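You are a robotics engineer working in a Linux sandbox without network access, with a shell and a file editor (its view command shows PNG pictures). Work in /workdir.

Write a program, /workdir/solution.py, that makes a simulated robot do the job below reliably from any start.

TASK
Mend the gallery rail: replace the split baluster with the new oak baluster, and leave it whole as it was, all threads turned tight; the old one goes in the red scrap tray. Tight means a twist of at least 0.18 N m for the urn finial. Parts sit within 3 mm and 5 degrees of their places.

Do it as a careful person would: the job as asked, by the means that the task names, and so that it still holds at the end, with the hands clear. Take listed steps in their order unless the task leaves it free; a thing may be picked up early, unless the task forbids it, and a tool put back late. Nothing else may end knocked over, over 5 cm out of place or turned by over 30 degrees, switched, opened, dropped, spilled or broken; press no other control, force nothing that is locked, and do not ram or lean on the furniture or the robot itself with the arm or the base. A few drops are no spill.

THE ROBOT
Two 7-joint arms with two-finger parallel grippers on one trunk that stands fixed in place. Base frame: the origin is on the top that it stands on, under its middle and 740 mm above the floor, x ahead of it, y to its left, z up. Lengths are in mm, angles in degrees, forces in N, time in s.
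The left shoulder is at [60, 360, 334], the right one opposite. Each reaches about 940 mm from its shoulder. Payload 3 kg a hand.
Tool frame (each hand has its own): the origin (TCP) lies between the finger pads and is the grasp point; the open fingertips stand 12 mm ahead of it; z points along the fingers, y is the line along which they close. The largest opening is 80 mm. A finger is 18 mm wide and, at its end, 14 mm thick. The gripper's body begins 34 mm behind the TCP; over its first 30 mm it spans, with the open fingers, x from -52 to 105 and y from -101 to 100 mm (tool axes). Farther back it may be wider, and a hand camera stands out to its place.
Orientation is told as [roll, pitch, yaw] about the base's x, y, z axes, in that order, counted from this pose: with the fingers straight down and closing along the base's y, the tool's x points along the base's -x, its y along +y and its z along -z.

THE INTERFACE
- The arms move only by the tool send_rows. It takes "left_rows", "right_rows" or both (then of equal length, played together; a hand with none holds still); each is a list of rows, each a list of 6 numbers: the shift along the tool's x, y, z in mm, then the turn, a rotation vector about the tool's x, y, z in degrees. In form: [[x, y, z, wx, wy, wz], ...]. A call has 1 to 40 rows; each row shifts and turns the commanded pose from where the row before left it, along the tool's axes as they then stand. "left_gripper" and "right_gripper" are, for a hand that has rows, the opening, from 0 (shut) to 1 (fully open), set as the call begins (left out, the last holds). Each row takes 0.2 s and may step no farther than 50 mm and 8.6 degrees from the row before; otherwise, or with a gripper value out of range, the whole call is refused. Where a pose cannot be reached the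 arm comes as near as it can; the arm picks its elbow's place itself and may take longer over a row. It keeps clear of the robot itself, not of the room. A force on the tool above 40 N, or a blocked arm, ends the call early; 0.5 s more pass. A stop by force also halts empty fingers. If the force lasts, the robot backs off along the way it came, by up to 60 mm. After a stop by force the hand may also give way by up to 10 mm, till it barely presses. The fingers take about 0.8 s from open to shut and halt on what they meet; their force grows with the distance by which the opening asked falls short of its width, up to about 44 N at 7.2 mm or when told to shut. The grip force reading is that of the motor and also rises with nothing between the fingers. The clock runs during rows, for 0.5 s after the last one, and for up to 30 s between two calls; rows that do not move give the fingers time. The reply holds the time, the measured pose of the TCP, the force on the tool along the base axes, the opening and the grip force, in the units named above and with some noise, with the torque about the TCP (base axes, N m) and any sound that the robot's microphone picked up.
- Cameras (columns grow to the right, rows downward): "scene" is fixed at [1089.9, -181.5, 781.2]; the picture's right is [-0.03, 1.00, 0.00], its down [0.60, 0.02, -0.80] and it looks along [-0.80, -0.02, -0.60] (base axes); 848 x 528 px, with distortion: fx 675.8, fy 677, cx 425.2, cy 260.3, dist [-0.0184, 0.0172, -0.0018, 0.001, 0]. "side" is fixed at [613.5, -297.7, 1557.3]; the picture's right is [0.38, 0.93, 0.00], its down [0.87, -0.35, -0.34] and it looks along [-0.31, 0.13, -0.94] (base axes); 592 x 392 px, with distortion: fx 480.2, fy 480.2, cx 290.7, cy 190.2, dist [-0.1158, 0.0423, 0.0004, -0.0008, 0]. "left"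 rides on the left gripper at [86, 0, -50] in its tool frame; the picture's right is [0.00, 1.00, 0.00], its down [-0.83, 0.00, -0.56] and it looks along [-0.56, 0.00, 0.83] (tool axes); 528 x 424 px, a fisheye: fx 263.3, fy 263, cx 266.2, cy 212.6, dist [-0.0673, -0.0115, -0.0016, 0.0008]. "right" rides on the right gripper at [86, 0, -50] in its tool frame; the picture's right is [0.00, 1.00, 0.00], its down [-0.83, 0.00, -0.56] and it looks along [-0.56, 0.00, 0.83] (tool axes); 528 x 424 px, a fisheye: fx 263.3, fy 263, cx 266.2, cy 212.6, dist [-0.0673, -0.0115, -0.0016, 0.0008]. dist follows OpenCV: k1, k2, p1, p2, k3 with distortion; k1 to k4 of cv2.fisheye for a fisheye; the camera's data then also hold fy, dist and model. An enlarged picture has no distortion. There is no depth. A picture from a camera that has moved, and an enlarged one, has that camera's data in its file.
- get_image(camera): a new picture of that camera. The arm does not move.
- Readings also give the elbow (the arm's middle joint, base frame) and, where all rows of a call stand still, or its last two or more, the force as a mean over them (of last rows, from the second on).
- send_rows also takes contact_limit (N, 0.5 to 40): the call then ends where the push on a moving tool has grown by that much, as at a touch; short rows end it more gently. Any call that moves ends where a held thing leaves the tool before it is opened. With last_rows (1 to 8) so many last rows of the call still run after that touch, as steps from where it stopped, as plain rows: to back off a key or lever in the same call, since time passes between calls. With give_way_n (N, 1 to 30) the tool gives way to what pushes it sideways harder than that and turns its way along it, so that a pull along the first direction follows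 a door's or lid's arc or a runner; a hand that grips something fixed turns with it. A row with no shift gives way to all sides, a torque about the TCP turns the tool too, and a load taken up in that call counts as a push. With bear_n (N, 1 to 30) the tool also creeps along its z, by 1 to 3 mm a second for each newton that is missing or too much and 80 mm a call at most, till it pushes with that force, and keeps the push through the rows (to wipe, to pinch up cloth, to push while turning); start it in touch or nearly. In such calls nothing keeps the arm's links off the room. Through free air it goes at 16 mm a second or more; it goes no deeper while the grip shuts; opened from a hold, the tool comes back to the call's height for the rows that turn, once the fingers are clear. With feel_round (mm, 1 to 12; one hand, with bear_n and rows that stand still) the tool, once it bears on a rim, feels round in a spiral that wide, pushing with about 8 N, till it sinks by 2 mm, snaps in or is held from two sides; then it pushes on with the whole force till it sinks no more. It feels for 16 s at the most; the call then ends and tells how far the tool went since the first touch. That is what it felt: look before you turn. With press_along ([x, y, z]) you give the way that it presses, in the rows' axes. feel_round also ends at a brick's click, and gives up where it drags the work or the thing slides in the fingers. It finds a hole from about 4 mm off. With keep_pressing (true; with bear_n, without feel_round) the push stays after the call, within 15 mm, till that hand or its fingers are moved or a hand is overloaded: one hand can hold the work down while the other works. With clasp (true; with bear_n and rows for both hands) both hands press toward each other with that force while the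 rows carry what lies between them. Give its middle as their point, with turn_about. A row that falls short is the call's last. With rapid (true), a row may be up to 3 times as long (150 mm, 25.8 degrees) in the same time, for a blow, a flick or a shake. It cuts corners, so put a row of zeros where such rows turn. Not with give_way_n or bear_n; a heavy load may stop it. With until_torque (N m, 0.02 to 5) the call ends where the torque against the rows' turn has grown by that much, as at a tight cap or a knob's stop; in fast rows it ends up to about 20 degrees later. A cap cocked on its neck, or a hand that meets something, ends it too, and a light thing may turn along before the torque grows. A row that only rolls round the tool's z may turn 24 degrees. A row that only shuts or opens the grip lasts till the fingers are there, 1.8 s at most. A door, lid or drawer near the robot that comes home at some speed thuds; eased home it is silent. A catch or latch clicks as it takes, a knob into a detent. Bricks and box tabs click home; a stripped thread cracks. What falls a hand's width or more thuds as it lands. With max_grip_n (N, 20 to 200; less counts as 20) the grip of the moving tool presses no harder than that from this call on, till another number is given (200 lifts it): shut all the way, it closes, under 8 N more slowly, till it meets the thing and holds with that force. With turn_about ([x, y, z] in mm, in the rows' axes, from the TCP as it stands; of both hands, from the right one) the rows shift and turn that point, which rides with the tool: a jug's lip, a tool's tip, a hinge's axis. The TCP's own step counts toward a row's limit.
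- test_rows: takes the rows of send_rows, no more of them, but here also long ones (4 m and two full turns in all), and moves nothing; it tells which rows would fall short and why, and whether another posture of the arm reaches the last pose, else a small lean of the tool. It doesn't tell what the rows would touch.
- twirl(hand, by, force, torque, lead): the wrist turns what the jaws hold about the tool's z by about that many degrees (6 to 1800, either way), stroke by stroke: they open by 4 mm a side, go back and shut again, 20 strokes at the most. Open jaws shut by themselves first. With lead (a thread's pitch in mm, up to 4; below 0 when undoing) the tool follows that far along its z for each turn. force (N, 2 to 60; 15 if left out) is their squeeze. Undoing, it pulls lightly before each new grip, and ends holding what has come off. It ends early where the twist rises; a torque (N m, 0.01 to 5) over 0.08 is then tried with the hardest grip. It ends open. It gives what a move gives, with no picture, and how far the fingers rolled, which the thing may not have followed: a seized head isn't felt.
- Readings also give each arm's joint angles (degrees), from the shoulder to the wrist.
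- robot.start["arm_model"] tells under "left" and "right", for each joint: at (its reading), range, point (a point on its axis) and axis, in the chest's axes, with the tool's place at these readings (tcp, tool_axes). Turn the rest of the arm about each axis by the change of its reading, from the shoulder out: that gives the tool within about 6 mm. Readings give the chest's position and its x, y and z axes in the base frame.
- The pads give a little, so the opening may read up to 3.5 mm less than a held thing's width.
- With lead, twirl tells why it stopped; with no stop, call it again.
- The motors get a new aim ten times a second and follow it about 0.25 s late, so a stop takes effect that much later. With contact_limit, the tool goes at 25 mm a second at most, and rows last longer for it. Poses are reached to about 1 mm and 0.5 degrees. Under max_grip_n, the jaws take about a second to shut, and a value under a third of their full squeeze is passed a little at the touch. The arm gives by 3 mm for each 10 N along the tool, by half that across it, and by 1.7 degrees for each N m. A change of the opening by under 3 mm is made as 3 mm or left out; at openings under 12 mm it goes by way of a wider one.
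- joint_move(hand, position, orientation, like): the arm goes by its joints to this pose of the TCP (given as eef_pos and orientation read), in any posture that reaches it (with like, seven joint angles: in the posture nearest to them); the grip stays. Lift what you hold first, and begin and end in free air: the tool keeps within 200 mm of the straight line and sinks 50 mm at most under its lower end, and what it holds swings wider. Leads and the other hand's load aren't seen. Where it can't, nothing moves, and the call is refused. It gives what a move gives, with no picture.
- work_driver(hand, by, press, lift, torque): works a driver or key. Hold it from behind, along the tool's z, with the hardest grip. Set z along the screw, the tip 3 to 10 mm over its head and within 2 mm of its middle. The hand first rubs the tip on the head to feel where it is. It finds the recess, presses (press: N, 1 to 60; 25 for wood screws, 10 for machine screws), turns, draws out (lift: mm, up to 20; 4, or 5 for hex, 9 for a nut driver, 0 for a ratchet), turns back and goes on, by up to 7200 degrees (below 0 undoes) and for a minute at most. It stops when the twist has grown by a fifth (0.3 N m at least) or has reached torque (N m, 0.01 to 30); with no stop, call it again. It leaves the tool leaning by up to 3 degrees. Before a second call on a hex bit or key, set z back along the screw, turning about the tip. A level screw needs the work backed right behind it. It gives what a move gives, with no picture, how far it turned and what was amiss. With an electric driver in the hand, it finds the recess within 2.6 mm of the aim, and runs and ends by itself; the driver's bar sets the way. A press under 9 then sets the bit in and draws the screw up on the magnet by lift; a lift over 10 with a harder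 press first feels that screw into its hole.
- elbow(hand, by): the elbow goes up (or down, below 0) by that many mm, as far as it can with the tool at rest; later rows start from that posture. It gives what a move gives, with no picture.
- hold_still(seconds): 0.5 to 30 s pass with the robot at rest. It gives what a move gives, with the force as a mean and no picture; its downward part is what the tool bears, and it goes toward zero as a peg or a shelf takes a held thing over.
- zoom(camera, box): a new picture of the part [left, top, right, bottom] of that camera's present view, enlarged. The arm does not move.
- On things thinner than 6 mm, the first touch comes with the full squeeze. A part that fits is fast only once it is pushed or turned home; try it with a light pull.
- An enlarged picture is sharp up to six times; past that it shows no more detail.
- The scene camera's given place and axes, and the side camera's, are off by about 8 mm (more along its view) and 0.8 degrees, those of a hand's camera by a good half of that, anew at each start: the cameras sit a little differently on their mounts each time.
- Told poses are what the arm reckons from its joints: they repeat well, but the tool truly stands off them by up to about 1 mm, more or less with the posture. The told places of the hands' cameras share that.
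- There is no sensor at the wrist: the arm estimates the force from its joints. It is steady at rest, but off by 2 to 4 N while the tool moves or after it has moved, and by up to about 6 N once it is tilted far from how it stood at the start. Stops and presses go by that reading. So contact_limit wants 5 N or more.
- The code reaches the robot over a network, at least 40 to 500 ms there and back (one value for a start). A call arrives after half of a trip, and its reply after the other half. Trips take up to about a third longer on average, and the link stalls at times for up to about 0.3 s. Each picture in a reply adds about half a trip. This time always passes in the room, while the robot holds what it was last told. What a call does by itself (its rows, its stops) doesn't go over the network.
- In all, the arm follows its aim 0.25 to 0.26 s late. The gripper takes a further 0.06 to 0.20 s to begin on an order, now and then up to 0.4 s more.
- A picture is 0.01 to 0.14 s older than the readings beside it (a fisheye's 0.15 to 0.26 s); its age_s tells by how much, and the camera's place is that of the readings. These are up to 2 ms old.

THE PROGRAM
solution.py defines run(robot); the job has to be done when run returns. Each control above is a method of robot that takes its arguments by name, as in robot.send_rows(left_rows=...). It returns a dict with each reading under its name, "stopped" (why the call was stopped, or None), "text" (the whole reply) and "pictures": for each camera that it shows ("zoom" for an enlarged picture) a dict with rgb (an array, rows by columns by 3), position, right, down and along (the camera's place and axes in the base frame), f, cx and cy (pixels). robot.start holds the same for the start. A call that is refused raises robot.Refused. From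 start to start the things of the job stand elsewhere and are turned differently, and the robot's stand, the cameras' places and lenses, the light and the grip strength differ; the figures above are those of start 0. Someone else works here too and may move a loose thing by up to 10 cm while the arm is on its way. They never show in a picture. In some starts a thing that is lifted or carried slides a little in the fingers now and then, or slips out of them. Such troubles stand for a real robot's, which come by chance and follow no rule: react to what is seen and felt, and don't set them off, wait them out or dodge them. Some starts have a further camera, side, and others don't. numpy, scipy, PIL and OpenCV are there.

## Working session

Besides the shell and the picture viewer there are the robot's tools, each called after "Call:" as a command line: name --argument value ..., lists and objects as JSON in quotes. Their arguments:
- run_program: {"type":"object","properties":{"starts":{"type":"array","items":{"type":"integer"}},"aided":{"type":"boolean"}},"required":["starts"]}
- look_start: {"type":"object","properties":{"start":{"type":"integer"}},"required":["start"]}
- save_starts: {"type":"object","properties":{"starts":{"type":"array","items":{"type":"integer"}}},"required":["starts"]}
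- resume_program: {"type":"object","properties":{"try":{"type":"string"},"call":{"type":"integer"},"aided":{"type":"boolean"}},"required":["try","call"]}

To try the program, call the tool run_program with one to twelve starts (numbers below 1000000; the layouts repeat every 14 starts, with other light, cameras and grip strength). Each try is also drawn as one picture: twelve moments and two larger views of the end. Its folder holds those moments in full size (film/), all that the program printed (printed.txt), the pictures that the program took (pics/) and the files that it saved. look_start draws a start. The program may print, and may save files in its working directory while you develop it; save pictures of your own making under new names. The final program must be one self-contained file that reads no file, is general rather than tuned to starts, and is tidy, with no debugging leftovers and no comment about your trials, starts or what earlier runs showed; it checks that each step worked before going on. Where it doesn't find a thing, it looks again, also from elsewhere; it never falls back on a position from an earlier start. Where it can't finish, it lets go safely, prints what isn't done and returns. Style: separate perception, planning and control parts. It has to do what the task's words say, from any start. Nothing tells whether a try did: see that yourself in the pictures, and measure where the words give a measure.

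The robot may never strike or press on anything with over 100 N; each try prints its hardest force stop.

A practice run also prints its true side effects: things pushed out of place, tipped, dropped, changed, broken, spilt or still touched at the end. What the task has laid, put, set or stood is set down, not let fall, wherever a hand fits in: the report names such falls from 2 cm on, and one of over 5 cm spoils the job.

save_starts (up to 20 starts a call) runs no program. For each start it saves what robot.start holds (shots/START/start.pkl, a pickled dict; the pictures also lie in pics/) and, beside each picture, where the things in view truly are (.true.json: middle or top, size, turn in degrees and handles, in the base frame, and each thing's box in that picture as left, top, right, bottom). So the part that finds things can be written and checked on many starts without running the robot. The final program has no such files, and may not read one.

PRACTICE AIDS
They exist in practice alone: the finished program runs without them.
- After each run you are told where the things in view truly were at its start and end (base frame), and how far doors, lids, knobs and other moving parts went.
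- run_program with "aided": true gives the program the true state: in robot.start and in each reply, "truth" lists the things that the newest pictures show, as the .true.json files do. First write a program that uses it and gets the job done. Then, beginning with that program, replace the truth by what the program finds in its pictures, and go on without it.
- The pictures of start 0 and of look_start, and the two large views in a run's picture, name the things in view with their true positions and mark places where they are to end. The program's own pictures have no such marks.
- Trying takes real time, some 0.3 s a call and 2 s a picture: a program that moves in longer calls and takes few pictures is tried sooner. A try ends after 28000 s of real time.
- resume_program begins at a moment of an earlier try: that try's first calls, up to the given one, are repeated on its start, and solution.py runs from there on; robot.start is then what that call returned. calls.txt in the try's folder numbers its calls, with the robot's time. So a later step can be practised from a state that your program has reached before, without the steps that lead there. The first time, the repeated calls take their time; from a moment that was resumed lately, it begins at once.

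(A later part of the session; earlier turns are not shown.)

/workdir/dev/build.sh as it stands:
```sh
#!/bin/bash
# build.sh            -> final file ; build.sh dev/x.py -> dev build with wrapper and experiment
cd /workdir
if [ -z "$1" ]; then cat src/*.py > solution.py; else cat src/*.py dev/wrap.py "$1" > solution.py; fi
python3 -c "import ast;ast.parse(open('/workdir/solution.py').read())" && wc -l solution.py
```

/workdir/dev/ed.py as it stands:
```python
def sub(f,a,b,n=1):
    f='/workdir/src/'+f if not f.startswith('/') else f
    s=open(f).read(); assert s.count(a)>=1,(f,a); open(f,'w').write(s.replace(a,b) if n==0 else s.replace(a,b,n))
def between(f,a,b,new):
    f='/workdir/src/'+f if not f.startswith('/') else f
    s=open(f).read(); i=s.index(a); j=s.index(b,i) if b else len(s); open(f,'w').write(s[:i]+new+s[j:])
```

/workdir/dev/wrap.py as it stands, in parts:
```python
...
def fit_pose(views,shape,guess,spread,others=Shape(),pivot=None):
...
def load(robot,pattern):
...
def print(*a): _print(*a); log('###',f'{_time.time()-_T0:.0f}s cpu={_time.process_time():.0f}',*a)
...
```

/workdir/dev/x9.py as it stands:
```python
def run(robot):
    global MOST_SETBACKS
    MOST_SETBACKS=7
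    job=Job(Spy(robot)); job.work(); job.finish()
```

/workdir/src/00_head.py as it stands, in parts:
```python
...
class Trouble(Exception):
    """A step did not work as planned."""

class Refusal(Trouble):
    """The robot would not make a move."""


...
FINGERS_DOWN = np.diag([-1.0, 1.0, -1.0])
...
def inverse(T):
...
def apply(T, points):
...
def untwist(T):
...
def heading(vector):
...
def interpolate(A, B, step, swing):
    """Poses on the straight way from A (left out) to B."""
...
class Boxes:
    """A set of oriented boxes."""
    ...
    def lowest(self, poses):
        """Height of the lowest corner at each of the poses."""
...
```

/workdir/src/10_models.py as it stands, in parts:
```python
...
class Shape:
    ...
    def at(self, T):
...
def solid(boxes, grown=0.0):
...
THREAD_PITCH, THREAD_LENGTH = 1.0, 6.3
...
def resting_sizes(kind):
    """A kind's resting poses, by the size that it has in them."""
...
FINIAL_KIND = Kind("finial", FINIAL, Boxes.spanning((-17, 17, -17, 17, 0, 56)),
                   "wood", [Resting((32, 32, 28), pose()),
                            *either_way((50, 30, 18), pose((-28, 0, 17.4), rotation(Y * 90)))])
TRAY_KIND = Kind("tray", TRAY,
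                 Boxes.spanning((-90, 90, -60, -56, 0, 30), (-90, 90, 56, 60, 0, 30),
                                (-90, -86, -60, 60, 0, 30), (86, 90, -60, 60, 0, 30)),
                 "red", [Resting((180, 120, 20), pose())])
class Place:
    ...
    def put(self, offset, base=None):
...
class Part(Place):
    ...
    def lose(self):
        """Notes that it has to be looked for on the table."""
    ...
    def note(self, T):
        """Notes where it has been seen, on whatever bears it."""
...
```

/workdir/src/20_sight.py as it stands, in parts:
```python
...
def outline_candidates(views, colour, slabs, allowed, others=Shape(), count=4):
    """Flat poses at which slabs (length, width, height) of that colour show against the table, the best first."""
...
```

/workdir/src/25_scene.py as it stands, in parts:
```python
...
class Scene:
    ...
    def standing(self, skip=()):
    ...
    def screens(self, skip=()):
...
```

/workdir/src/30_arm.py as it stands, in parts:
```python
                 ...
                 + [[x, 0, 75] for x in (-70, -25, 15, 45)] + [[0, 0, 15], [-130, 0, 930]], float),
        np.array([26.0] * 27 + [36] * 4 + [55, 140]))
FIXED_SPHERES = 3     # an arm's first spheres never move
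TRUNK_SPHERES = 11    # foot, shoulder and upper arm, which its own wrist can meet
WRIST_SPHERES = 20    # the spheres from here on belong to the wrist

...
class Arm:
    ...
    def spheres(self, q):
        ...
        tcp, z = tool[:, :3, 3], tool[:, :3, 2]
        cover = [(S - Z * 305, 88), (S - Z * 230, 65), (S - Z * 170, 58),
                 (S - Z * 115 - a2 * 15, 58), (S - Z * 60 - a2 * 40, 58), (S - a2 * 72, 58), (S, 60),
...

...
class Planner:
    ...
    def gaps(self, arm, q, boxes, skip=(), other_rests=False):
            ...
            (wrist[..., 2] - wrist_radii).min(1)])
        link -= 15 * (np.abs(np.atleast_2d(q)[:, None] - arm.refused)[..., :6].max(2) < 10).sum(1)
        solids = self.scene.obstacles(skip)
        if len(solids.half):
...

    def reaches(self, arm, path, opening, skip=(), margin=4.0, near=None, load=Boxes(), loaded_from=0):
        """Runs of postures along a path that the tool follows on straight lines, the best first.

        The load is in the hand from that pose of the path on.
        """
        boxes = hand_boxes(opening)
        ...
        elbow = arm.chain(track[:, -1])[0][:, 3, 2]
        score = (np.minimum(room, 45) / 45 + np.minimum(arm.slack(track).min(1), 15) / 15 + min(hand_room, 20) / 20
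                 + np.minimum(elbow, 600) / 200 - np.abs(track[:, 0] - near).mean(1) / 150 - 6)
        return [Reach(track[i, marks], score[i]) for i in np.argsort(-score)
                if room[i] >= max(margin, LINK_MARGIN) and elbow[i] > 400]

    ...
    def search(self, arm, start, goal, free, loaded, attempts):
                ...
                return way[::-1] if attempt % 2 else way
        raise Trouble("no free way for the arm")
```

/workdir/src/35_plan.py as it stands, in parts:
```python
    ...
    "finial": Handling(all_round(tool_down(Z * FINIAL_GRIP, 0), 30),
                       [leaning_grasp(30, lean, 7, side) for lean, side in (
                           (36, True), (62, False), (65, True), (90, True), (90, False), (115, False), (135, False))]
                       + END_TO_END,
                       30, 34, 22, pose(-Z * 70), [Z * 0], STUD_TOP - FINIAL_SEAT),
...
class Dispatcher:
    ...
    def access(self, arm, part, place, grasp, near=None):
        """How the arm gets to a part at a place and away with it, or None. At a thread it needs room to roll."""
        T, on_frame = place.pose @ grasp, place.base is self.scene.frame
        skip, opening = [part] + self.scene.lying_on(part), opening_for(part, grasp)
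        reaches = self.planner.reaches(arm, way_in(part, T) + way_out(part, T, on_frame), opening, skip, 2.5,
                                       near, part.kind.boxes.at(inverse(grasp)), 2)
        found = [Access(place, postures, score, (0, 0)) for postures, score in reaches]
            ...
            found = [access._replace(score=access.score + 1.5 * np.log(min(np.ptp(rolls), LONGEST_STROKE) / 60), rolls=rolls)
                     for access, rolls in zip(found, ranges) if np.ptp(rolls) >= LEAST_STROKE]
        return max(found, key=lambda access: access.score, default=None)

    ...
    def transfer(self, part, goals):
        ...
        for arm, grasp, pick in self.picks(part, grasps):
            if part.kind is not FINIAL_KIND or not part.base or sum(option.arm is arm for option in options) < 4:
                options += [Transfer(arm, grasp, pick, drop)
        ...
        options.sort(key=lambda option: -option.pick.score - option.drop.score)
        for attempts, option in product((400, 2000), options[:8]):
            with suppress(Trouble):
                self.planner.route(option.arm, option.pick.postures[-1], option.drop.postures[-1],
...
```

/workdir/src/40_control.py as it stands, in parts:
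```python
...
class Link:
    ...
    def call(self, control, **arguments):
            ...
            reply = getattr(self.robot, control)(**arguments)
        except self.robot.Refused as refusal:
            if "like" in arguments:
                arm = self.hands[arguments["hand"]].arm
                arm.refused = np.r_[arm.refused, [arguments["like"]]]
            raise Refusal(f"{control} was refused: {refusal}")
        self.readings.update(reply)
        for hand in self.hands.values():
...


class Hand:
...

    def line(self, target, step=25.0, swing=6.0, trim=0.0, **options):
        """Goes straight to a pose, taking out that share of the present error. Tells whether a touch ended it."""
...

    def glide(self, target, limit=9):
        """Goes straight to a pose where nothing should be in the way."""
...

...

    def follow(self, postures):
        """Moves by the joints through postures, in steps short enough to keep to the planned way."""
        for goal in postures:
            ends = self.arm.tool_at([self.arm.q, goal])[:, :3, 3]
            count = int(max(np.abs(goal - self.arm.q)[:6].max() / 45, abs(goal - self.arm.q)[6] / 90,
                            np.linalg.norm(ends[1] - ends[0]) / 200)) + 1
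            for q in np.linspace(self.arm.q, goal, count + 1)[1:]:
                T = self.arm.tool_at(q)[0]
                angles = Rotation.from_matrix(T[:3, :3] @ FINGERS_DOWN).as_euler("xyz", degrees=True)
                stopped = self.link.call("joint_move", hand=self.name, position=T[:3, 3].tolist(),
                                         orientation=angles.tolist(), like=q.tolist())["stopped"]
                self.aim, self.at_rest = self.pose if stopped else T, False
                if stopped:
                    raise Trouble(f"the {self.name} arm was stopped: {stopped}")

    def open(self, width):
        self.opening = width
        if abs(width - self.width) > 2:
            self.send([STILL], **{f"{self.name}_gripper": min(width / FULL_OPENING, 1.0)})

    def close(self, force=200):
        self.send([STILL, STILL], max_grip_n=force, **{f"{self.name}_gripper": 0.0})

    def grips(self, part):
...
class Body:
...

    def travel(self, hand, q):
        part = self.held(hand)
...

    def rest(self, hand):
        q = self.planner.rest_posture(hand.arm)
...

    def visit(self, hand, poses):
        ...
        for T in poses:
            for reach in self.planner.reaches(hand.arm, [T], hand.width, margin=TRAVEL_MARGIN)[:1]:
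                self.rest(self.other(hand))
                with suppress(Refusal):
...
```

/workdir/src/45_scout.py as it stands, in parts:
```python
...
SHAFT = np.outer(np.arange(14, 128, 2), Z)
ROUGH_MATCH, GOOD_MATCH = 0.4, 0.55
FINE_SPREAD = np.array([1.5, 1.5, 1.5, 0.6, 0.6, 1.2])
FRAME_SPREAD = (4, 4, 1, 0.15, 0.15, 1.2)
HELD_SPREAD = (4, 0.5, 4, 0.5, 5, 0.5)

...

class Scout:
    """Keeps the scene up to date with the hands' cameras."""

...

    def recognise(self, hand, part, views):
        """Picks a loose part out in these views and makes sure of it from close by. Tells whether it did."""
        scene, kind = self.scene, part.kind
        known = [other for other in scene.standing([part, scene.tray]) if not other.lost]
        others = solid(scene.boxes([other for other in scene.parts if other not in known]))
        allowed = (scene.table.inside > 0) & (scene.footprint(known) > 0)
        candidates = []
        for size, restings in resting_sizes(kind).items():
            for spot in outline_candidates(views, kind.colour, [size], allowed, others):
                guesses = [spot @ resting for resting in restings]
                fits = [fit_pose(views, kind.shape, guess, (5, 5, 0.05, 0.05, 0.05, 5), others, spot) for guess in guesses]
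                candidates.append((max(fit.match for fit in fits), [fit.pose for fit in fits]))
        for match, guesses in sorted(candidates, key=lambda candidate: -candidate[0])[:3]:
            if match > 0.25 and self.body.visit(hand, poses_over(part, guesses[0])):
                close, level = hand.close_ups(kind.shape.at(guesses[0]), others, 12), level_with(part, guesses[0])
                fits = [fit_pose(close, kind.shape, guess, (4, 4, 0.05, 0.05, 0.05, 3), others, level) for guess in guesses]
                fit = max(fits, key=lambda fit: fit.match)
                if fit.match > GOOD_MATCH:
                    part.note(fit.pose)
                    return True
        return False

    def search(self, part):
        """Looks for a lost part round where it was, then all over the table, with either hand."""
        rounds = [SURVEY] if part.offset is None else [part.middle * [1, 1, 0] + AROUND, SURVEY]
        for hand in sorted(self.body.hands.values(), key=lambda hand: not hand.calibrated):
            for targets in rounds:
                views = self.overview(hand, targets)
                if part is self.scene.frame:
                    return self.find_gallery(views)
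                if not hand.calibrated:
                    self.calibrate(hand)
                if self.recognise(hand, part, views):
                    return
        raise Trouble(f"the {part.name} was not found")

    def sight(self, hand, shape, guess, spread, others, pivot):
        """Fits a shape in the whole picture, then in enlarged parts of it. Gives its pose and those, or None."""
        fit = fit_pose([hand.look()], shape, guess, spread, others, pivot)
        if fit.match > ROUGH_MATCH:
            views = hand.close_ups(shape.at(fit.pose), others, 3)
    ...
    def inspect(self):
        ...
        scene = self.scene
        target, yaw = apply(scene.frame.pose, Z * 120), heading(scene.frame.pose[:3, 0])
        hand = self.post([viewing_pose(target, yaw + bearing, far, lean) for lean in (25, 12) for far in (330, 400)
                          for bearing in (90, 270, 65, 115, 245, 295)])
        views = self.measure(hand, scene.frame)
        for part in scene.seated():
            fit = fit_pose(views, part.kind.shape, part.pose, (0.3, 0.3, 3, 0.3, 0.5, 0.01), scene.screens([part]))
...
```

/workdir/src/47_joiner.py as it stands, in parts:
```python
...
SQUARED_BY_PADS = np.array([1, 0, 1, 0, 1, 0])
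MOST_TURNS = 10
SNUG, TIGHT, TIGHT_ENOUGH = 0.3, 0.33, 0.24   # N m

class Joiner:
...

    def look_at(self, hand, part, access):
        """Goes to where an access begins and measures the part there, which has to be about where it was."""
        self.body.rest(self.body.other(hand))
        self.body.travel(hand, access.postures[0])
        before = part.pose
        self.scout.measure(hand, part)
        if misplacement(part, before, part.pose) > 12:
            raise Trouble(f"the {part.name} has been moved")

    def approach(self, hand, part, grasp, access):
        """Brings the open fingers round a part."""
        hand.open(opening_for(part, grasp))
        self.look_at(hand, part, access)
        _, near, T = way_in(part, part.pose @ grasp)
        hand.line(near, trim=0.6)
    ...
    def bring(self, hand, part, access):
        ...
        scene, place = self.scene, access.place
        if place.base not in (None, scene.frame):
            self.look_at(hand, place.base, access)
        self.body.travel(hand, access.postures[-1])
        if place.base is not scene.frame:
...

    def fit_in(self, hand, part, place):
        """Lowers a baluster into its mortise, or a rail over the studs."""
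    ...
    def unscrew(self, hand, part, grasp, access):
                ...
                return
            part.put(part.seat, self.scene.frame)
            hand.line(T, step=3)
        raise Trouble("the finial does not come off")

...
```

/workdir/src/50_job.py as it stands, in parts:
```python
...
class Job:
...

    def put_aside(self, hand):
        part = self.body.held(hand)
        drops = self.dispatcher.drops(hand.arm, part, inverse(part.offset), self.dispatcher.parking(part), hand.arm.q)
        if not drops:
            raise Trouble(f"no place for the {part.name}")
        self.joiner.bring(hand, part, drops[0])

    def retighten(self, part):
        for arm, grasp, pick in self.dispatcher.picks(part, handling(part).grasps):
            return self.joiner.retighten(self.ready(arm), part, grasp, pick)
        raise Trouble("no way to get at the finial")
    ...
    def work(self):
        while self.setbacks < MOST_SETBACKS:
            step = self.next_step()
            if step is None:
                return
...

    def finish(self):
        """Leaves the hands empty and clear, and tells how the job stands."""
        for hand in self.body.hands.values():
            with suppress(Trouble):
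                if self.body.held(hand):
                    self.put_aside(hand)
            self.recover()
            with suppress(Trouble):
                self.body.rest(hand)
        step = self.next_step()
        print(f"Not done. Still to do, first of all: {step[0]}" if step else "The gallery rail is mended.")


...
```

```bash
cd /workdir/dev; cat > /tmp/e.py <<'E'
from ed import *
# robot model
sub('30_arm.py','np.array([26.0] * 27','np.array([29.0] * 27')
sub('30_arm.py','FIXED_SPHERES = 3 ','FIXED_SPHERES = 4 ')
sub('30_arm.py','TRUNK_SPHERES = 11','TRUNK_SPHERES = 12')
sub('30_arm.py','WRIST_SPHERES = 20','WRIST_SPHERES = 21')
sub('30_arm.py','cover = [(S - Z * 305, 88), (S - Z * 230, 65), (S - Z * 170, 58),','cover = [(S - Z * 305 - X * 75, 85), (S - Z * 305, 88), (S - Z * 230, 65), (S - Z * 170, 58),')
sub('30_arm.py','''    def reaches(self, arm, path, opening, skip=(), margin=4.0, near=None, load=Boxes(), loaded_from=0):''',
'''    def reaches(self, arm, path, opening, skip=(), margin=4.0, near=None, load=Boxes(), loaded_from=0, spare=0.0):''')
sub('30_arm.py','''        The load is in the hand from that pose of the path on.
''','''        The load is in the hand from that pose of the path on. The links keep that much spare room.
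''')
sub('30_arm.py','''        score = (np.minimum(room, 45) / 45 + np.minimum(arm.slack(track).min(1), 15) / 15 + min(hand_room, 20) / 20
                 + np.minimum(elbow, 600) / 200 - np.abs(track[:, 0] - near).mean(1) / 150 - 6)''',
'''        score = (np.interp(room, [LINK_MARGIN, 26, 45], [-2, -0.4, 0]) + np.minimum(arm.slack(track).min(1), 15) / 15
                 + min(hand_room, 20) / 20 + np.minimum(elbow, 600) / 200 - np.abs(track[:, 0] - near).mean(1) / 150 - 5)''')
sub('30_arm.py','if room[i] >= max(margin, LINK_MARGIN) and elbow[i] > 400]','if room[i] >= max(margin, LINK_MARGIN + spare) and elbow[i] > 400 + 2 * spare]')
sub('30_arm.py','''        link -= 15 * (np.abs(np.atleast_2d(q)[:, None] - arm.refused)[..., :6].max(2) < 10).sum(1)
''','''        if len(arm.refused):
            alike = np.abs((tool[:, None] - arm.tool_at(arm.refused)) * [80, 80, 80, 1]).max((2, 3)) < 25
            link -= 7 * (alike.sum(1) + (np.abs(np.atleast_2d(q)[:, None] - arm.refused)[..., :6].max(2) < 10).sum(1))
''')
# plan
sub('35_plan.py','''[leaning_grasp(30, lean, 7, side) for lean, side in (
                           (36, True), (62, False), (65, True), (90, True), (90, False), (115, False), (135, False))]
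                       + END_TO_END,''','''[T for lean, side in ((36, True), (62, False)) for T in all_round(leaning_grasp(30, lean, 7, side), 45)]
                       + [leaning_grasp(30, lean, 7, side) for lean, side in (
                           (65, True), (90, True), (90, False), (115, False), (135, False))] + END_TO_END,''')
sub('35_plan.py','''        """How the arm gets to a part at a place and away with it, or None. At a thread it needs room to roll."""''',
'''        """How the arm gets to a part at a place and away with it, or None.

        A parking place has to leave some room to spare, and a thread room to roll.
        """''')
sub('35_plan.py','''        reaches = self.planner.reaches(arm, way_in(part, T) + way_out(part, T, on_frame), opening, skip, 2.5,
                                       near, part.kind.boxes.at(inverse(grasp)), 2)''','''        reaches = self.planner.reaches(arm, way_in(part, T) + way_out(part, T, on_frame), opening, skip, 2.5, near,
                                       part.kind.boxes.at(inverse(grasp)), 2, 10 * (place is not part and not place.base))''')
sub('35_plan.py','if part.kind is not FINIAL_KIND or not part.base or sum(option.arm is arm for option in options) < 4:',
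 'if part.kind is not FINIAL_KIND or sum(option.arm is arm for option in options) < 4:')
# control
between('40_control.py','''        except self.robot.Refused as refusal:''','''        self.readings.update(reply)''','''        except self.robot.Refused as refusal:
            raise Refusal(f"{control} was refused: {refusal}")
''')
between('40_control.py','    def line(self','    def glide(','''    def line(self, target, step=25.0, swing=6.0, trim=0.0, via=(), **options):
        """Goes straight to a pose, taking out that share of the present error. Tells whether a touch ended it."""
        way = [self.aim]
        for corner in (*via, target):
            way += interpolate(way[-1], corner, step, swing)
        rows = [untwist(inverse(a) @ b) for a, b in zip(way, way[1:])]
        rows[0] += trim * np.clip(self.error(), -2, 2)
        if self.send(rows, **options):
            return True
        self.aim = target
        error = self.error()
        if np.linalg.norm(error[:3]) > 12 or np.linalg.norm(error[3:]) > 5:
            self.aim = self.pose
            self.arm.refused = np.r_[self.arm.refused, self.arm.solve(target, self.arm.q)[0]]
            raise Refusal(f"the {self.name} arm fell short")
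        return False

''')
between('40_control.py','    def follow(self','    def open(','''    def follow(self, postures):
        """Moves through postures, in steps short enough to keep to the planned way."""
        for goal in postures:
            ends = self.arm.tool_at([self.arm.q, goal])[:, :3, 3]
            count = int(max(np.abs(goal - self.arm.q)[:6].max() / 45, abs(goal - self.arm.q)[6] / 90,
                            np.linalg.norm(ends[1] - ends[0]) / 200)) + 1
            for q in np.linspace(self.arm.q, goal, count + 1)[1:]:
                self.step_to(q)

    def step_to(self, q):
        """Goes to a posture by the joints or, where the robot will not, by rows along the same way."""
        *via, T = self.arm.tool_at(np.linspace(self.arm.q, q, 7)[1:])
        angles = Rotation.from_matrix(T[:3, :3] @ FINGERS_DOWN).as_euler("xyz", degrees=True)
        try:
            stopped = self.link.call("joint_move", hand=self.name, position=T[:3, 3].tolist(),
                                     orientation=angles.tolist(), like=q.tolist())["stopped"]
            self.aim, self.at_rest = self.pose if stopped else T, False
        except Refusal:
            stopped = self.line(T, step=10, swing=3, via=via, contact_limit=15) and "it met something"
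        if stopped:
            raise Trouble(f"the {self.name} arm was stopped: {stopped}")

''')
between('40_control.py','    def travel(self','    def rest(self','''    def load(self, hand):
        part = self.held(hand)
        return part.kind.boxes.at(part.offset) if part else Boxes()

    def travel(self, hand, q):
        hand.follow(self.planner.route(hand.arm, hand.arm.q, q, hand.width, self.load(hand)))

''')
sub('40_control.py','''            for reach in self.planner.reaches(hand.arm, [T], hand.width, margin=TRAVEL_MARGIN)[:1]:
                self.rest(self.other(hand))''','''            for reach in self.planner.reaches(hand.arm, [T], hand.width, margin=TRAVEL_MARGIN, load=self.load(hand))[:1]:
                self.rest(self.other(hand))''')
# joiner
between('47_joiner.py','    def look_at(self','    def approach(','''    def look_at(self, hand, part, access):
        """Goes to where an access begins and measures the part there."""
        self.body.rest(self.body.other(hand))
        self.body.travel(hand, access.postures[0])
        self.remeasure(hand, part)

    def remeasure(self, hand, part):
        """Measures a part, which has to be about where it was."""
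        before = part.pose
        self.scout.measure(hand, part)
        if misplacement(part, before, part.pose) > 12:
            raise Trouble(f"the {part.name} has been moved")

''')
sub('47_joiner.py','''        if place.base not in (None, scene.frame):
            self.look_at(hand, place.base, access)
''','''        if place.base is scene.tray:
            self.look_at(hand, scene.tray, access)
        elif place.base is scene.top_rail:
            over = hand.arm.tool_at(access.postures[0])[0]
            if self.body.visit(hand, [over @ pose(Y * aside) for aside in PAST_A_HELD_RAIL]):
                self.remeasure(hand, scene.top_rail)
''')
sub('47_joiner.py','MOST_TURNS = 10\n','PAST_A_HELD_RAIL = (150, -150, 125, -125)   # how far aside the camera sees past it\nMOST_TURNS = 10\n')
sub('47_joiner.py','''        part.put(part.seat, self.scene.frame)
        hand.roll(first)
        self.tighten(hand, part, raised(on_axis''','''        hand.roll(np.clip(last, 0, 40))
        part.put(part.seat, self.scene.frame)
        hand.roll(first - np.clip(last, 0, 40), handling(part).width + 14)
        self.tighten(hand, part, raised(on_axis''')
E
PYTHONPATH=. python3 /tmp/e.py; grep -n "refused" ../src/*.py
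```

```text
../src/30_arm.py:30:    refused: postures to which the robot would not go; trails: roundabout ways that were found lately
../src/30_arm.py:44:        self.refused = np.zeros((0, 7))
../src/30_arm.py:143:        """Free room round the links, and round the hand, in each posture. It counts less near a refused one."""
../src/30_arm.py:157:        if len(arm.refused):
../src/30_arm.py:158:            alike = np.abs((tool[:, None] - arm.tool_at(arm.refused)) * [80, 80, 80, 1]).max((2, 3)) < 25
../src/30_arm.py:159:            link -= 7 * (alike.sum(1) + (np.abs(np.atleast_2d(q)[:, None] - arm.refused)[..., :6].max(2) < 10).sum(1))
../src/40_control.py:23:            raise Refusal(f"{control} was refused: {refusal}")
../src/40_control.py:91:            self.arm.refused = np.r_[self.arm.refused, self.arm.solve(target, self.arm.q)[0]]
```

```bash
cd /workdir/dev; cat > /tmp/e.py <<'E'
from ed import *
sub('35_plan.py','for access, rolls in zip(found, ranges) if np.ptp(rolls) >= LEAST_STROKE]','for access, rolls in zip(found, ranges) if np.ptp(rolls) >= LEAST_STROKE and rolls[1] >= LEAST_STROKE / 2]')
between('45_scout.py','    def recognise(self','    def sight(self','''    def recognise(self, hand, part, views):
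        """Picks a loose part out in these views and makes sure of it from close by. Tells whether it did."""
        scene, kind = self.scene, part.kind
        known = [other for other in scene.standing([part, scene.tray]) if not other.lost]
        others = solid(scene.boxes([other for other in scene.parts if other not in known]))
        allowed = (scene.table.inside > 0) & (scene.footprint(known) > 0)
        candidates = []
        for size, restings in resting_sizes(kind).items():
            for spot in outline_candidates(views, kind.colour, [size], allowed, others):
                guesses = [spot @ resting for resting in restings]
                fits = [fit_pose(views, kind.shape, guess, (5, 5, 0.05, 0.05, 0.05, 5), others, spot) for guess in guesses]
                candidates.append((max(fit.match for fit in fits), [fit.pose for fit in fits]))
        for match, guesses in sorted(candidates, key=lambda candidate: -candidate[0])[:3]:
            if match > 0.25 and self.body.visit(hand, poses_over(part, guesses[0])):
                close = hand.close_ups(kind.shape.at(guesses[0]), others, 15)
                fit = fit_resting(close, views, part, guesses, others)
                if fit.match > GOOD_MATCH:
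                    part.note(fit.pose)
                    return True
        return False

    def find_in_seat(self, part):
        """Looks whether a part that was lost over its seat has fallen into it, or nearly. Tells whether it has."""
        scene = self.scene
        if part.seat is None or part.offset is None:
            return False
        seat = min(turns_of(part, part.seat), key=lambda T: misplacement(part, scene.frame.pose @ T, part.pose))
        if misplacement(part, scene.frame.pose @ seat, part.pose) > 130:
            return False
        hand = self.post(poses_beside(scene.frame))
        views, others = self.measure(hand, scene.frame), scene.screens([part])
        fits = [fit_pose(views, part.kind.shape, scene.frame.pose @ raised(seat, rise), (2, 2, 5, 3, 3, 1), others)
                for rise in np.linspace(0, handling(part).entry, 4)]
        fit = max(fits, key=lambda fit: fit.match)
        if fit.match < GOOD_MATCH or fit.count < 30:
            return False
        found = inverse(scene.frame.pose) @ fit.pose
        part.lost, part.astray = False, part.kind is not FINIAL_KIND and misplacement(part, found, seat) > 2.5
        part.put(found if part.astray else raised(seat, (part.kind is FINIAL_KIND) * THREAD_LENGTH), scene.frame)
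        return True

    def search(self, part):
        """Looks for a lost part round where it was, in its seat, then all over the table, with either hand."""
        rounds = [SURVEY] if part.offset is None else [part.middle * [1, 1, 0] + AROUND, SURVEY]
        for hand in sorted(self.body.hands.values(), key=lambda hand: not hand.calibrated):
            for targets in rounds:
                views = self.overview(hand, targets)
                if part is self.scene.frame:
                    return self.find_gallery(views)
                if not hand.calibrated:
                    self.calibrate(hand)
                if self.recognise(hand, part, views) or (targets is not SURVEY and self.find_in_seat(part)):
                    return
        raise Trouble(f"the {part.name} was not found")

''')
sub('45_scout.py','''class Scout:''','''def poses_beside(frame):
    """Tool poses from which to see all of the gallery from the side, the best first."""
    target, yaw = apply(frame.pose, Z * 120), heading(frame.pose[:3, 0])
    return [viewing_pose(target, yaw + bearing, far, lean)
            for lean in (25, 12) for far in (330, 400) for bearing in (90, 270, 65, 115, 245, 295)]


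def fit_resting(close, far, part, guesses, others):
    """The best fit of a loose part near one of the guesses: flat on the table, unless it plainly leans on something."""
    shape, level = part.kind.shape, level_with(part, guesses[0])
    flat = max((fit_pose(close, shape, guess, (4, 4, 0.05, 0.05, 0.05, 3), others, level) for guess in guesses),
               key=lambda fit: fit.match)
    if flat.match > PLAIN_MATCH or part.kind is TRAY_KIND:
        return flat
    rough = [fit_pose(close + far, shape, raised(guess, 10), LEANING_SPREAD, others, level) for guess in guesses]
    leaning = max((fit_pose(close, shape, fit.pose, FINE_SPREAD, others, level) for fit in rough), key=lambda fit: fit.match)
    return leaning if leaning.match > flat.match + 0.08 else flat


class Scout:''')
sub('45_scout.py','ROUGH_MATCH, GOOD_MATCH = 0.4, 0.55','ROUGH_MATCH, GOOD_MATCH, PLAIN_MATCH = 0.4, 0.55, 0.7')
sub('45_scout.py','HELD_SPREAD = ','LEANING_SPREAD = (8, 8, 10, 8, 7, 4)\nHELD_SPREAD = ')
between('45_scout.py','''        target, yaw = apply(scene.frame.pose, Z * 120), heading(scene.frame.pose[:3, 0])
        hand = self.post''','        views = self.measure(hand, scene.frame)\n        for part in scene.seated','''        hand = self.post(poses_beside(scene.frame))
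''')
between('50_job.py','    def put_aside(self','    def retighten(','''    def put_aside(self, hand):
        """Parks the part that a hand holds or, where there is no room for it, puts it back in its seat."""
        part, dispatcher = self.body.held(hand), self.dispatcher
        for goals in (dispatcher.parking(part), dispatcher.seat(part)):
            for drop in dispatcher.drops(hand.arm, part, inverse(part.offset), goals, hand.arm.q):
                with suppress(NoWay):
                    return self.joiner.bring(hand, part, drop)
        raise Trouble(f"no place for the {part.name}")

''')
sub('00_head.py','''class Refusal(Trouble):
    """The robot would not make a move."""''','''class NoWay(Trouble):
    """The arm cannot or will not get to a place."""''')
for f in ('40_control.py',): sub(f,'Refusal','NoWay',0)
sub('30_arm.py','raise Trouble("no free way for the arm")','raise NoWay("no free way for the arm")')
sub('35_plan.py','''        for attempts, option in product((400, 2000), options[:8]):
            with suppress(Trouble):''','''        for attempts, option in product((400, 2000), options[:8]):
            with suppress(NoWay):''')
between('50_job.py','    def finish(self','        step = self.next_step()\n        print(f"Not','''    def finish(self):
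        """Leaves the hands empty and clear, and tells how the job stands."""
        for hand in self.body.hands.values():
            for attempt in (self.put_aside, self.joiner.let_go):
                if self.body.held(hand):
                    with suppress(Trouble):
                        attempt(hand)
                    self.recover()
        for hand in self.body.hands.values():
            with suppress(Trouble):
                self.body.rest(hand)
''')
sub('47_joiner.py','''    def fit_in(self''','''    def let_go(self, hand):
        """Lowers a held part straight down onto whatever is there, and leaves it."""
        part, start = self.body.held(hand), hand.aim
        hand.line(raised(start, -self.body.load(hand).lowest(start[None])[0] - 4), step=4, contact_limit=7)
        hand.open(hand.opening)
        part.lose()
        hand.way_back = [backed(hand.aim, APPROACH)]

    def fit_in(self''')
E
PYTHONPATH=. python3 /tmp/e.py; grep -n "Refusal" ../src/*.py; (OMP_NUM_THREADS=1 timeout 570 python3 dry.py 10 3 9 11 > /tmp/d1.txt 2>&1 &  OMP_NUM_THREADS=1 timeout 570 python3 dry.py 13 4 5 2 > /tmp/d2.txt 2>&1; wait); cat /tmp/d1.txt /tmp/d2.txt
```

```text
10 cpu 106 finia:l -0.7/5.6 w3,4 60 10s | finia:l 1.0/5.7 w1,1 252 24s | top r:r -0.9/0.2 w5,1  12s | sub r:r -0.8/6.7 w1,1  12s | split:l -1.2/-1.0 w1,3  4s | new b:r -0.4/-1.4 w3,1  2s | sub r:r -1.3/-0.9 w3,1  3s | top r:r -0.8/-1.0 w1,1  1s | finia:l -0.7/-0.6 w1,4 60 8s | finia:l -0.2/1.1 w4,2 186 8s
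3 cpu 124 finia:l -1.4/1.3 w2,2 36 13s | finia:r 1.1/5.3 w1,3 300 27s | top r:r -1.1/-0.2 w1,1  7s | sub r:r -1.0/6.3 w1,1  27s | split:l -1.1/-1.2 w1,3  4s | new b:l -0.3/-1.0 w1,4  4s | sub r:r -2.1/-1.2 w1,6  7s | top r:r -1.1/-1.1 w1,1  1s | finia:l -1.0/-1.5 w3,2 36 10s | finia:r -0.3/1.1 w1,4 300 9s
9 cpu 94 finia:l -0.7/5.6 w3,6 60 11s | finia:l 1.1/5.9 w1,3 210 26s | top r:r -1.2/0.9 w2,1  12s | sub r:r -1.0/6.5 w1,1  4s | split:l -1.3/-1.0 w1,3  4s | new b:l -0.6/-1.3 w1,2  2s | sub r:r -1.4/-1.1 w4,1  1s | top r:r -0.8/-1.2 w1,1  1s | finia:l -0.6/-0.7 w1,7 60 6s | finia:l -0.2/1.1 w2,2 228 9s
11 cpu 168 finia:l 1.1/5.3 w2,8 300 22s | finia:r 1.1/5.2 w1,5 300 26s | top r:l -0.3/0.5 w1,3  12s | sub r:l -0.2/7.0 w3,3  43s | split:l -1.1/-1.2 w1,2  4s | new b:l -0.1/-1.1 w1,6  4s | sub r:l -1.1/-0.1 w1,4  5s | top r:r -0.9/-0.3 w1,3  3s | finia:l -1.5/0.9 w6,4 270 21s | finia:r -0.6/1.0 w3,7 276 7s
13 cpu 109 finia:l -0.2/5.6 w4,5 78 15s | finia:l 1.1/5.9 w1,3 216 29s | top r:r -0.9/1.1 w3,1  11s | sub r:r -0.8/6.5 w1,1  8s | split:l -1.3/-1.0 w1,3  5s | new b:l -1.3/-1.3 w1,2  4s | sub r:r -1.5/-0.8 w4,1  2s | top r:r -1.0/-0.9 w1,1  1s | finia:l -0.8/-0.4 w3,6 78 7s | finia:l -0.2/1.1 w2,5 270 9s
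4 cpu 122 finia:l -1.3/5.3 w3,5 42 13s | finia:l 0.8/5.8 w1,1 276 23s | top r:r -0.8/0.1 w3,1  13s | sub r:r -0.7/6.4 w1,1  14s | split:l -1.1/-1.0 w1,3  5s | new b:r -0.4/-1.1 w3,1  2s | sub r:r -1.2/-1.2 w2,1  3s | top r:r -0.8/-1.3 w1,2  2s | finia:l -0.8/-1.1 w3,7 42 10s | finia:l -0.2/0.8 w3,1 276 8s
5 cpu 81 finia:l 0.4/5.2 w3,3 126 11s | finia:r 1.1/5.8 w4,4 300 25s | top r:r -0.5/-0.5 w3,1  5s | sub r:r -0.4/6.2 w1,1  4s | split:l -1.1/-0.9 w1,3  4s | new b:r -0.4/-1.1 w4,1  2s | sub r:r -1.8/-0.6 w2,1  2s | top r:r -1.3/-0.8 w1,1  1s | finia:l -0.3/0.3 w1,4 120 5s | finia:r -0.5/1.1 w4,4 300 6s
2 cpu 132 finia:l 1.1/6.2 w2,3 300 15s | finia:l 0.1/5.1 w1,2 180 31s | top r:r -1.3/-0.9 w1,4  8s | sub r:r -1.1/5.6 w2,3  32s | split:l -1.1/-1.2 w1,3  3s | new b:l -0.1/-1.0 w1,2  3s | sub r:r -2.1/-1.1 w1,3  2s | top r:r -1.0/-1.7 w2,5  4s | finia:l -0.6/1.1 w3,3 288 9s | finia:l -1.0/0.0 w4,6 168 4s
```

```bash
cd /workdir; sed -i 's/MOST_SETBACKS=7/MOST_SETBACKS=8/' dev/x9.py; dev/build.sh dev/x9.py
```

```text
2296 solution.py
```

Call:
run_program --starts '[16,17,18,23,24,25,27]' --aided true

```text
start 16: the program ran to its end; ended at 1326 s after 792 calls; force stops 0; side effects: none; picture: runs/026_start16/film.png
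truly, at the start (base frame, mm): gallery base rail middle [208.0, -79.0, 95.0], turned 109.0 degrees; oak baluster middle [244.0, -185.0, 90.0], turned 109.0 degrees; oak baluster middle [226.0, -132.0, 90.0], turned 109.0 degrees; oak baluster middle [208.0, -79.0, 90.0], turned 109.0 degrees; oak baluster middle [349.0, 163.0, 11.0], turned 98.0 degrees; oak baluster middle [172.0, 27.0, 90.0], turned 109.0 degrees; mortised sub rail middle [208.0, -79.0, 157.0], turned 109.0 degrees; molded top rail middle [208.0, -79.0, 173.0], turned 109.0 degrees; urn finial middle [262.0, -238.0, 209.0], turned 109.0 degrees; urn finial middle [154.0, 80.0, 209.0], turned 109.0 degrees; split baluster middle [190.0, -26.0, 90.0], turned 109.0 degrees; red scrap tray top [220.0, 270.0, 4.0], turned 90.0 degrees
truly, at the end (base frame, mm): gallery base rail middle [208.0, -79.0, 95.0], turned 109.0 degrees; oak baluster middle [243.0, -185.0, 90.0], turned 109.0 degrees; oak baluster middle [226.0, -132.0, 90.0], turned 109.0 degrees; oak baluster middle [208.0, -79.0, 90.0], turned 109.0 degrees; oak baluster middle [190.0, -26.0, 90.0], turned -72.0 degrees; oak baluster middle [172.0, 27.0, 90.0], turned 109.0 degrees; mortised sub rail middle [207.0, -80.0, 157.0], turned 109.0 degrees; molded top rail middle [208.0, -80.0, 173.0], turned 109.0 degrees; urn finial middle [262.0, -239.0, 209.0], turned -172.0 degrees; urn finial middle [155.0, 80.0, 209.0], turned 134.0 degrees; split baluster middle [221.0, 270.0, 15.0], turned -90.0 degrees; red scrap tray top [220.0, 270.0, 4.0], turned 90.0 degrees
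Step: find the parts
Step: take off the finial
Step: take off the finial
Step: take off the top rail
Setback: the top rail did not come to rest where it should
Step: put the top rail aside
Step: take off the sub rail
Step: scrap the split baluster
Step: fit the new baluster
Step: fit the sub rail
Step: fit the top rail
Step: fit the finial
Step: fit the finial
Step: check the result
The gallery rail is mended.

start 17: the program ran to its end; ended at 2923 s after 1692 calls; force stops 0; side effects: none; picture: runs/026_start17/film.png
truly, at the start (base frame, mm): gallery base rail middle [169.0, -109.0, 95.0], turned 91.0 degrees; oak baluster middle [171.0, -221.0, 90.0], turned 91.0 degrees; oak baluster middle [170.0, -165.0, 90.0], turned 91.0 degrees; oak baluster middle [169.0, -109.0, 90.0], turned 91.0 degrees; oak baluster middle [295.0, 123.0, 11.0], turned 108.0 degrees; oak baluster middle [167.0, 3.0, 90.0], turned 91.0 degrees; mortised sub rail middle [169.0, -109.0, 157.0], turned 91.0 degrees; molded top rail middle [169.0, -109.0, 173.0], turned 91.0 degrees; urn finial middle [172.0, -277.0, 209.0], turned 91.0 degrees; urn finial middle [166.0, 59.0, 209.0], turned 91.0 degrees; split baluster middle [168.0, -53.0, 90.0], turned 91.0 degrees; red scrap tray top [220.0, 270.0, 4.0], turned 90.0 degrees
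truly, at the end (base frame, mm): gallery base rail middle [171.0, -90.0, 95.0], turned 95.0 degrees; oak baluster middle [181.0, -202.0, 90.0], turned 95.0 degrees; oak baluster middle [176.0, -146.0, 90.0], turned 95.0 degrees; oak baluster middle [171.0, -91.0, 90.0], turned 95.0 degrees; oak baluster middle [166.0, -35.0, 90.0], turned -85.0 degrees; oak baluster middle [160.0, 21.0, 90.0], turned 95.0 degrees; mortised sub rail middle [170.0, -91.0, 157.0], turned 95.0 degrees; molded top rail middle [170.0, -91.0, 173.0], turned 95.0 degrees; urn finial middle [186.0, -258.0, 209.0], turned -5.0 degrees; urn finial middle [155.0, 77.0, 209.0], turned -143.0 degrees; split baluster middle [220.0, 269.0, 15.0], turned -90.0 degrees; red scrap tray top [220.0, 270.0, 4.0], turned 90.0 degrees
Step: find the parts
Step: take off the finial
Step: take off the finial
Step: take off the top rail
Step: take off the sub rail
Step: scrap the split baluster
Step: fit the new baluster
Step: fit the sub rail
Step: fit the top rail
Step: fit the finial
Setback: the finial does not come tight
Step: take off the finial
Step: fit the finial
Setback: the finial does not come tight
Step: take off the finial
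Step: fit the finial
Setback: the finial does not come tight
Step: take off the finial
Setback: the left hand was stopped: stopped in row 3 (left hand): the held thing left the tool; the commanded pose is now the measured one
Step: take off the finial
Setback: the gallery base is not where it was
Step: find the gallery base
Step: take off the finial
Step: fit the finial
Step: fit the finial
Step: check the result
The gallery rail is mended.

start 18: the program ran to its end; ended at 1280 s after 869 calls; force stops 0; side effects: none; picture: runs/026_start18/film.png
truly, at the start (base frame, mm): gallery base rail middle [143.0, -78.0, 95.0], turned 59.0 degrees; oak baluster middle [84.0, -174.0, 90.0], turned 59.0 degrees; oak baluster middle [113.0, -126.0, 90.0], turned 59.0 degrees; oak baluster middle [143.0, -78.0, 90.0], turned 59.0 degrees; oak baluster middle [381.0, -102.0, 11.0], turned 34.0 degrees; oak baluster middle [201.0, 17.0, 90.0], turned 59.0 degrees; molded top rail middle [143.0, -78.0, 173.0], turned 59.0 degrees; urn finial middle [55.0, -222.0, 209.0], turned 59.0 degrees; urn finial middle [230.0, 65.0, 209.0], turned 59.0 degrees; split baluster middle [172.0, -31.0, 90.0], turned 59.0 degrees; red scrap tray top [417.0, 106.0, 4.0], turned 45.0 degrees; red scrap tray middle [417.0, 106.0, 15.0], turned 45.0 degrees
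truly, at the end (base frame, mm): gallery base rail middle [143.0, -78.0, 95.0], turned 59.0 degrees; oak baluster middle [85.0, -174.0, 90.0], turned 59.0 degrees; oak baluster middle [114.0, -126.0, 90.0], turned 59.0 degrees; oak baluster middle [143.0, -78.0, 90.0], turned 59.0 degrees; oak baluster middle [172.0, -30.0, 90.0], turned -121.0 degrees; oak baluster middle [201.0, 17.0, 90.0], turned 59.0 degrees; molded top rail middle [143.0, -78.0, 173.0], turned 59.0 degrees; urn finial middle [56.0, -222.0, 215.0], turned 76.0 degrees; urn finial middle [510.0, 281.0, 28.0], turned 157.0 degrees; split baluster middle [427.0, 43.0, 29.0], turned 29.0 degrees; red scrap tray top [417.0, 106.0, 4.0], turned 45.0 degrees
truly, parts that move: air compressor safety valve ring slides from 0 (shut) to 8 (open) mm: -0 at the start, -0 to -0 on the way, -0 at the end
Step: find the parts
Step: take off the finial
Step: take off the finial
Step: take off the top rail
Step: take off the sub rail
Step: scrap the split baluster
Setback: the left arm was stopped: stopped (left hand): the held thing left the tool; the commanded pose is now the measured one
Step: find the split baluster
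Step: fit the new baluster
Step: fit the sub rail
Step: fit the top rail
Setback: the top rail has left the fingers
Step: find the top rail
Step: fit the top rail
Step: fit the finial
Setback: the finial does not come tight
Step: take off the finial
Setback: the gallery base is not where it was
Step: find the gallery base
Step: take off the finial
Setback: the gallery base is not where it was
Step: find the gallery base
Step: take off the finial
Setback: the gallery base is not where it was
Step: find the gallery base
Step: take off the finial
Setback: the gallery base is not where it was
Step: find the gallery base
Step: take off the finial
Setback: the gallery base is not where it was
Not done. Still to do, first of all: find the gallery base

start 23: the program ran to its end; ended at 1811 s after 883 calls; force stops 0; side effects: none; picture: runs/026_start23/film.png
truly, at the start (base frame, mm): gallery base rail middle [121.0, -100.0, 95.0], turned 45.0 degrees; oak baluster middle [42.0, -179.0, 90.0], turned 45.0 degrees; oak baluster middle [81.0, -139.0, 90.0], turned 45.0 degrees; oak baluster middle [121.0, -100.0, 90.0], turned 45.0 degrees; oak baluster middle [383.0, -63.0, 11.0], turned 42.0 degrees; oak baluster middle [200.0, -21.0, 90.0], turned 45.0 degrees; mortised sub rail middle [121.0, -100.0, 157.0], turned 45.0 degrees; molded top rail middle [121.0, -100.0, 173.0], turned 45.0 degrees; urn finial middle [2.0, -219.0, 209.0], turned 45.0 degrees; urn finial middle [240.0, 19.0, 209.0], turned 45.0 degrees; split baluster middle [161.0, -60.0, 90.0], turned 45.0 degrees; red scrap tray top [417.0, 106.0, 4.0], turned 45.0 degrees
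truly, at the end (base frame, mm): gallery base rail middle [121.0, -99.0, 95.0], turned 44.0 degrees; oak baluster middle [41.0, -178.0, 90.0], turned 45.0 degrees; oak baluster middle [81.0, -138.0, 90.0], turned 45.0 degrees; oak baluster middle [121.0, -99.0, 90.0], turned 45.0 degrees; oak baluster middle [161.0, -60.0, 90.0], turned -136.0 degrees; oak baluster middle [201.0, -21.0, 90.0], turned 44.0 degrees; mortised sub rail middle [121.0, -99.0, 157.0], turned 44.0 degrees; molded top rail middle [121.0, -99.0, 173.0], turned 44.0 degrees; urn finial middle [2.0, -217.0, 209.0], turned 130.0 degrees; urn finial middle [241.0, 19.0, 209.0], turned 69.0 degrees; split baluster middle [418.0, 105.0, 15.0], turned -135.0 degrees; red scrap tray top [417.0, 106.0, 4.0], turned 45.0 degrees
Step: find the parts
Step: take off the finial
Step: take off the finial
Step: take off the top rail
Step: take off the sub rail
Step: scrap the split baluster
Step: fit the new baluster
Step: fit the sub rail
Step: fit the top rail
Step: fit the finial
Step: fit the finial
Step: check the result
The gallery rail is mended.

start 24: the program ran to its end; ended at 1802 s after 917 calls; force stops 0; side effects: none; picture: runs/026_start24/film.png
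truly, at the start (base frame, mm): gallery base rail middle [131.0, -81.0, 95.0], turned 50.0 degrees; oak baluster middle [59.0, -167.0, 90.0], turned 50.0 degrees; oak baluster middle [95.0, -124.0, 90.0], turned 50.0 degrees; oak baluster middle [131.0, -81.0, 90.0], turned 50.0 degrees; oak baluster middle [375.0, -84.0, 11.0], turned 29.0 degrees; oak baluster middle [203.0, 5.0, 90.0], turned 50.0 degrees; mortised sub rail middle [131.0, -81.0, 157.0], turned 50.0 degrees; molded top rail middle [131.0, -81.0, 173.0], turned 50.0 degrees; urn finial middle [24.0, -210.0, 209.0], turned 50.0 degrees; urn finial middle [239.0, 48.0, 209.0], turned 50.0 degrees; split baluster middle [167.0, -38.0, 90.0], turned 50.0 degrees; red scrap tray top [417.0, 106.0, 4.0], turned 45.0 degrees; red scrap tray middle [417.0, 106.0, 15.0], turned 45.0 degrees; air compressor safety valve ring middle [1014.0, 95.0, 160.0], slid to -0.0 (shut 0.0, open 8.0)
truly, at the end (base frame, mm): gallery base rail middle [133.0, -80.0, 95.0], turned 49.0 degrees; oak baluster middle [60.0, -165.0, 90.0], turned 49.0 degrees; oak baluster middle [96.0, -123.0, 90.0], turned 49.0 degrees; oak baluster middle [133.0, -80.0, 90.0], turned 49.0 degrees; oak baluster middle [169.0, -38.0, 90.0], turned -131.0 degrees; oak baluster middle [206.0, 5.0, 90.0], turned 49.0 degrees; mortised sub rail middle [133.0, -80.0, 157.0], turned 49.0 degrees; molded top rail middle [133.0, -80.0, 173.0], turned 49.0 degrees; urn finial middle [23.0, -208.0, 209.0], turned 37.0 degrees; urn finial middle [242.0, 47.0, 209.0], turned 45.0 degrees; split baluster middle [417.0, 106.0, 15.0], turned -135.0 degrees; red scrap tray top [417.0, 106.0, 4.0], turned 45.0 degrees
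truly, parts that move: air compressor safety valve ring slides from 0 (shut) to 8 (open) mm: -0 at the start, -0 to -0 on the way, -0 at the end
Step: find the parts
Step: take off the finial
Step: take off the finial
Step: take off the top rail
Setback: the right hand was stopped: stopped in row 2 (right hand): the held thing left the tool; the commanded pose is now the measured one
Step: find the top rail
Step: take off the sub rail
Step: scrap the split baluster
Step: fit the new baluster
Step: fit the sub rail
Step: fit the top rail
Step: fit the finial
Step: fit the finial
Step: check the result
The gallery rail is mended.

start 25: the program ran to its end; ended at 1513 s after 763 calls; force stops 0; side effects: none; picture: runs/026_start25/film.png
truly, at the start (base frame, mm): gallery base rail middle [199.0, -58.0, 95.0], turned 84.0 degrees; oak baluster middle [187.0, -170.0, 90.0], turned 84.0 degrees; oak baluster middle [193.0, -114.0, 90.0], turned 84.0 degrees; oak baluster middle [199.0, -58.0, 90.0], turned 84.0 degrees; oak baluster middle [348.0, 144.0, 11.0], turned 100.0 degrees; oak baluster middle [211.0, 53.0, 90.0], turned 84.0 degrees; mortised sub rail middle [199.0, -58.0, 157.0], turned 84.0 degrees; molded top rail middle [199.0, -58.0, 173.0], turned 84.0 degrees; urn finial middle [181.0, -225.0, 209.0], turned 84.0 degrees; urn finial middle [217.0, 109.0, 209.0], turned 84.0 degrees; split baluster middle [205.0, -3.0, 90.0], turned 84.0 degrees; red scrap tray top [220.0, 270.0, 4.0], turned 90.0 degrees
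truly, at the end (base frame, mm): gallery base rail middle [200.0, -58.0, 95.0], turned 83.0 degrees; oak baluster middle [187.0, -170.0, 90.0], turned 83.0 degrees; oak baluster middle [193.0, -114.0, 90.0], turned 84.0 degrees; oak baluster middle [200.0, -58.0, 90.0], turned 83.0 degrees; oak baluster middle [206.0, -3.0, 90.0], turned -96.0 degrees; oak baluster middle [212.0, 53.0, 90.0], turned 83.0 degrees; molded top rail middle [199.0, -59.0, 173.0], turned 84.0 degrees; urn finial middle [180.0, -225.0, 209.0], turned 80.0 degrees; urn finial middle [219.0, 109.0, 209.0], turned 85.0 degrees; split baluster middle [220.0, 270.0, 15.0], turned -90.0 degrees; red scrap tray top [220.0, 270.0, 4.0], turned 90.0 degrees
Step: find the parts
Step: take off the finial
Step: take off the finial
Step: take off the top rail
Step: take off the sub rail
Step: scrap the split baluster
Step: fit the new baluster
Step: fit the sub rail
Step: fit the top rail
Step: fit the finial
Step: fit the finial
Step: check the result
The gallery rail is mended.

start 27: the program ran to its end; ended at 707 s after 403 calls; force stops 0; side effects: none; picture: runs/026_start27/film.png
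truly, at the start (base frame, mm): gallery base rail middle [151.0, -89.0, 95.0], turned 43.0 degrees; oak baluster middle [69.0, -165.0, 90.0], turned 43.0 degrees; oak baluster middle [110.0, -127.0, 90.0], turned 43.0 degrees; oak baluster middle [151.0, -89.0, 90.0], turned 43.0 degrees; oak baluster middle [372.0, -55.0, 11.0], turned 83.0 degrees; oak baluster middle [232.0, -12.0, 90.0], turned 43.0 degrees; mortised sub rail middle [151.0, -89.0, 157.0], turned 43.0 degrees; molded top rail middle [151.0, -89.0, 173.0], turned 43.0 degrees; urn finial middle [28.0, -204.0, 209.0], turned 43.0 degrees; urn finial middle [273.0, 26.0, 209.0], turned 43.0 degrees; split baluster middle [191.0, -50.0, 90.0], turned 43.0 degrees; red scrap tray top [417.0, 106.0, 4.0], turned 45.0 degrees
truly, at the end (base frame, mm): gallery base rail middle [151.0, -89.0, 95.0], turned 43.0 degrees; oak baluster middle [69.0, -165.0, 90.0], turned 43.0 degrees; oak baluster middle [110.0, -127.0, 90.0], turned 43.0 degrees; oak baluster middle [151.0, -89.0, 90.0], turned 43.0 degrees; oak baluster middle [372.0, -55.0, 11.0], turned 83.0 degrees; oak baluster middle [232.0, -12.0, 90.0], turned 43.0 degrees; mortised sub rail middle [260.0, 250.0, 25.0], turned 40.0 degrees; molded top rail middle [260.0, 249.0, 9.0], turned 40.0 degrees; urn finial middle [261.0, -230.0, 28.0], turned 116.0 degrees; urn finial middle [631.0, 150.0, 28.0], turned 148.0 degrees; split baluster middle [442.0, 62.0, 28.0], turned -140.0 degrees; red scrap tray top [417.0, 106.0, 4.0], turned 45.0 degrees
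truly, parts that move: air compressor safety valve ring slides from 0 (shut) to 8 (open) mm: -0 at the start, -0 to -0 on the way, -0 at the end
Step: find the parts
Step: take off the finial
Step: take off the finial
Step: take off the top rail
Step: take off the sub rail
Step: scrap the split baluster
Setback: the left arm was stopped: stopped (left hand): the held thing left the tool; the commanded pose is now the measured one
Step: find the split baluster
Step: fit the new baluster
Setback: no way to move the new baluster
Step: fit the new baluster
Setback: no way to move the new baluster
Step: fit the new baluster
Setback: no way to move the new baluster
Step: fit the new baluster
Setback: no way to move the new baluster
Not done. Still to do, first of all: fit the new baluster
```

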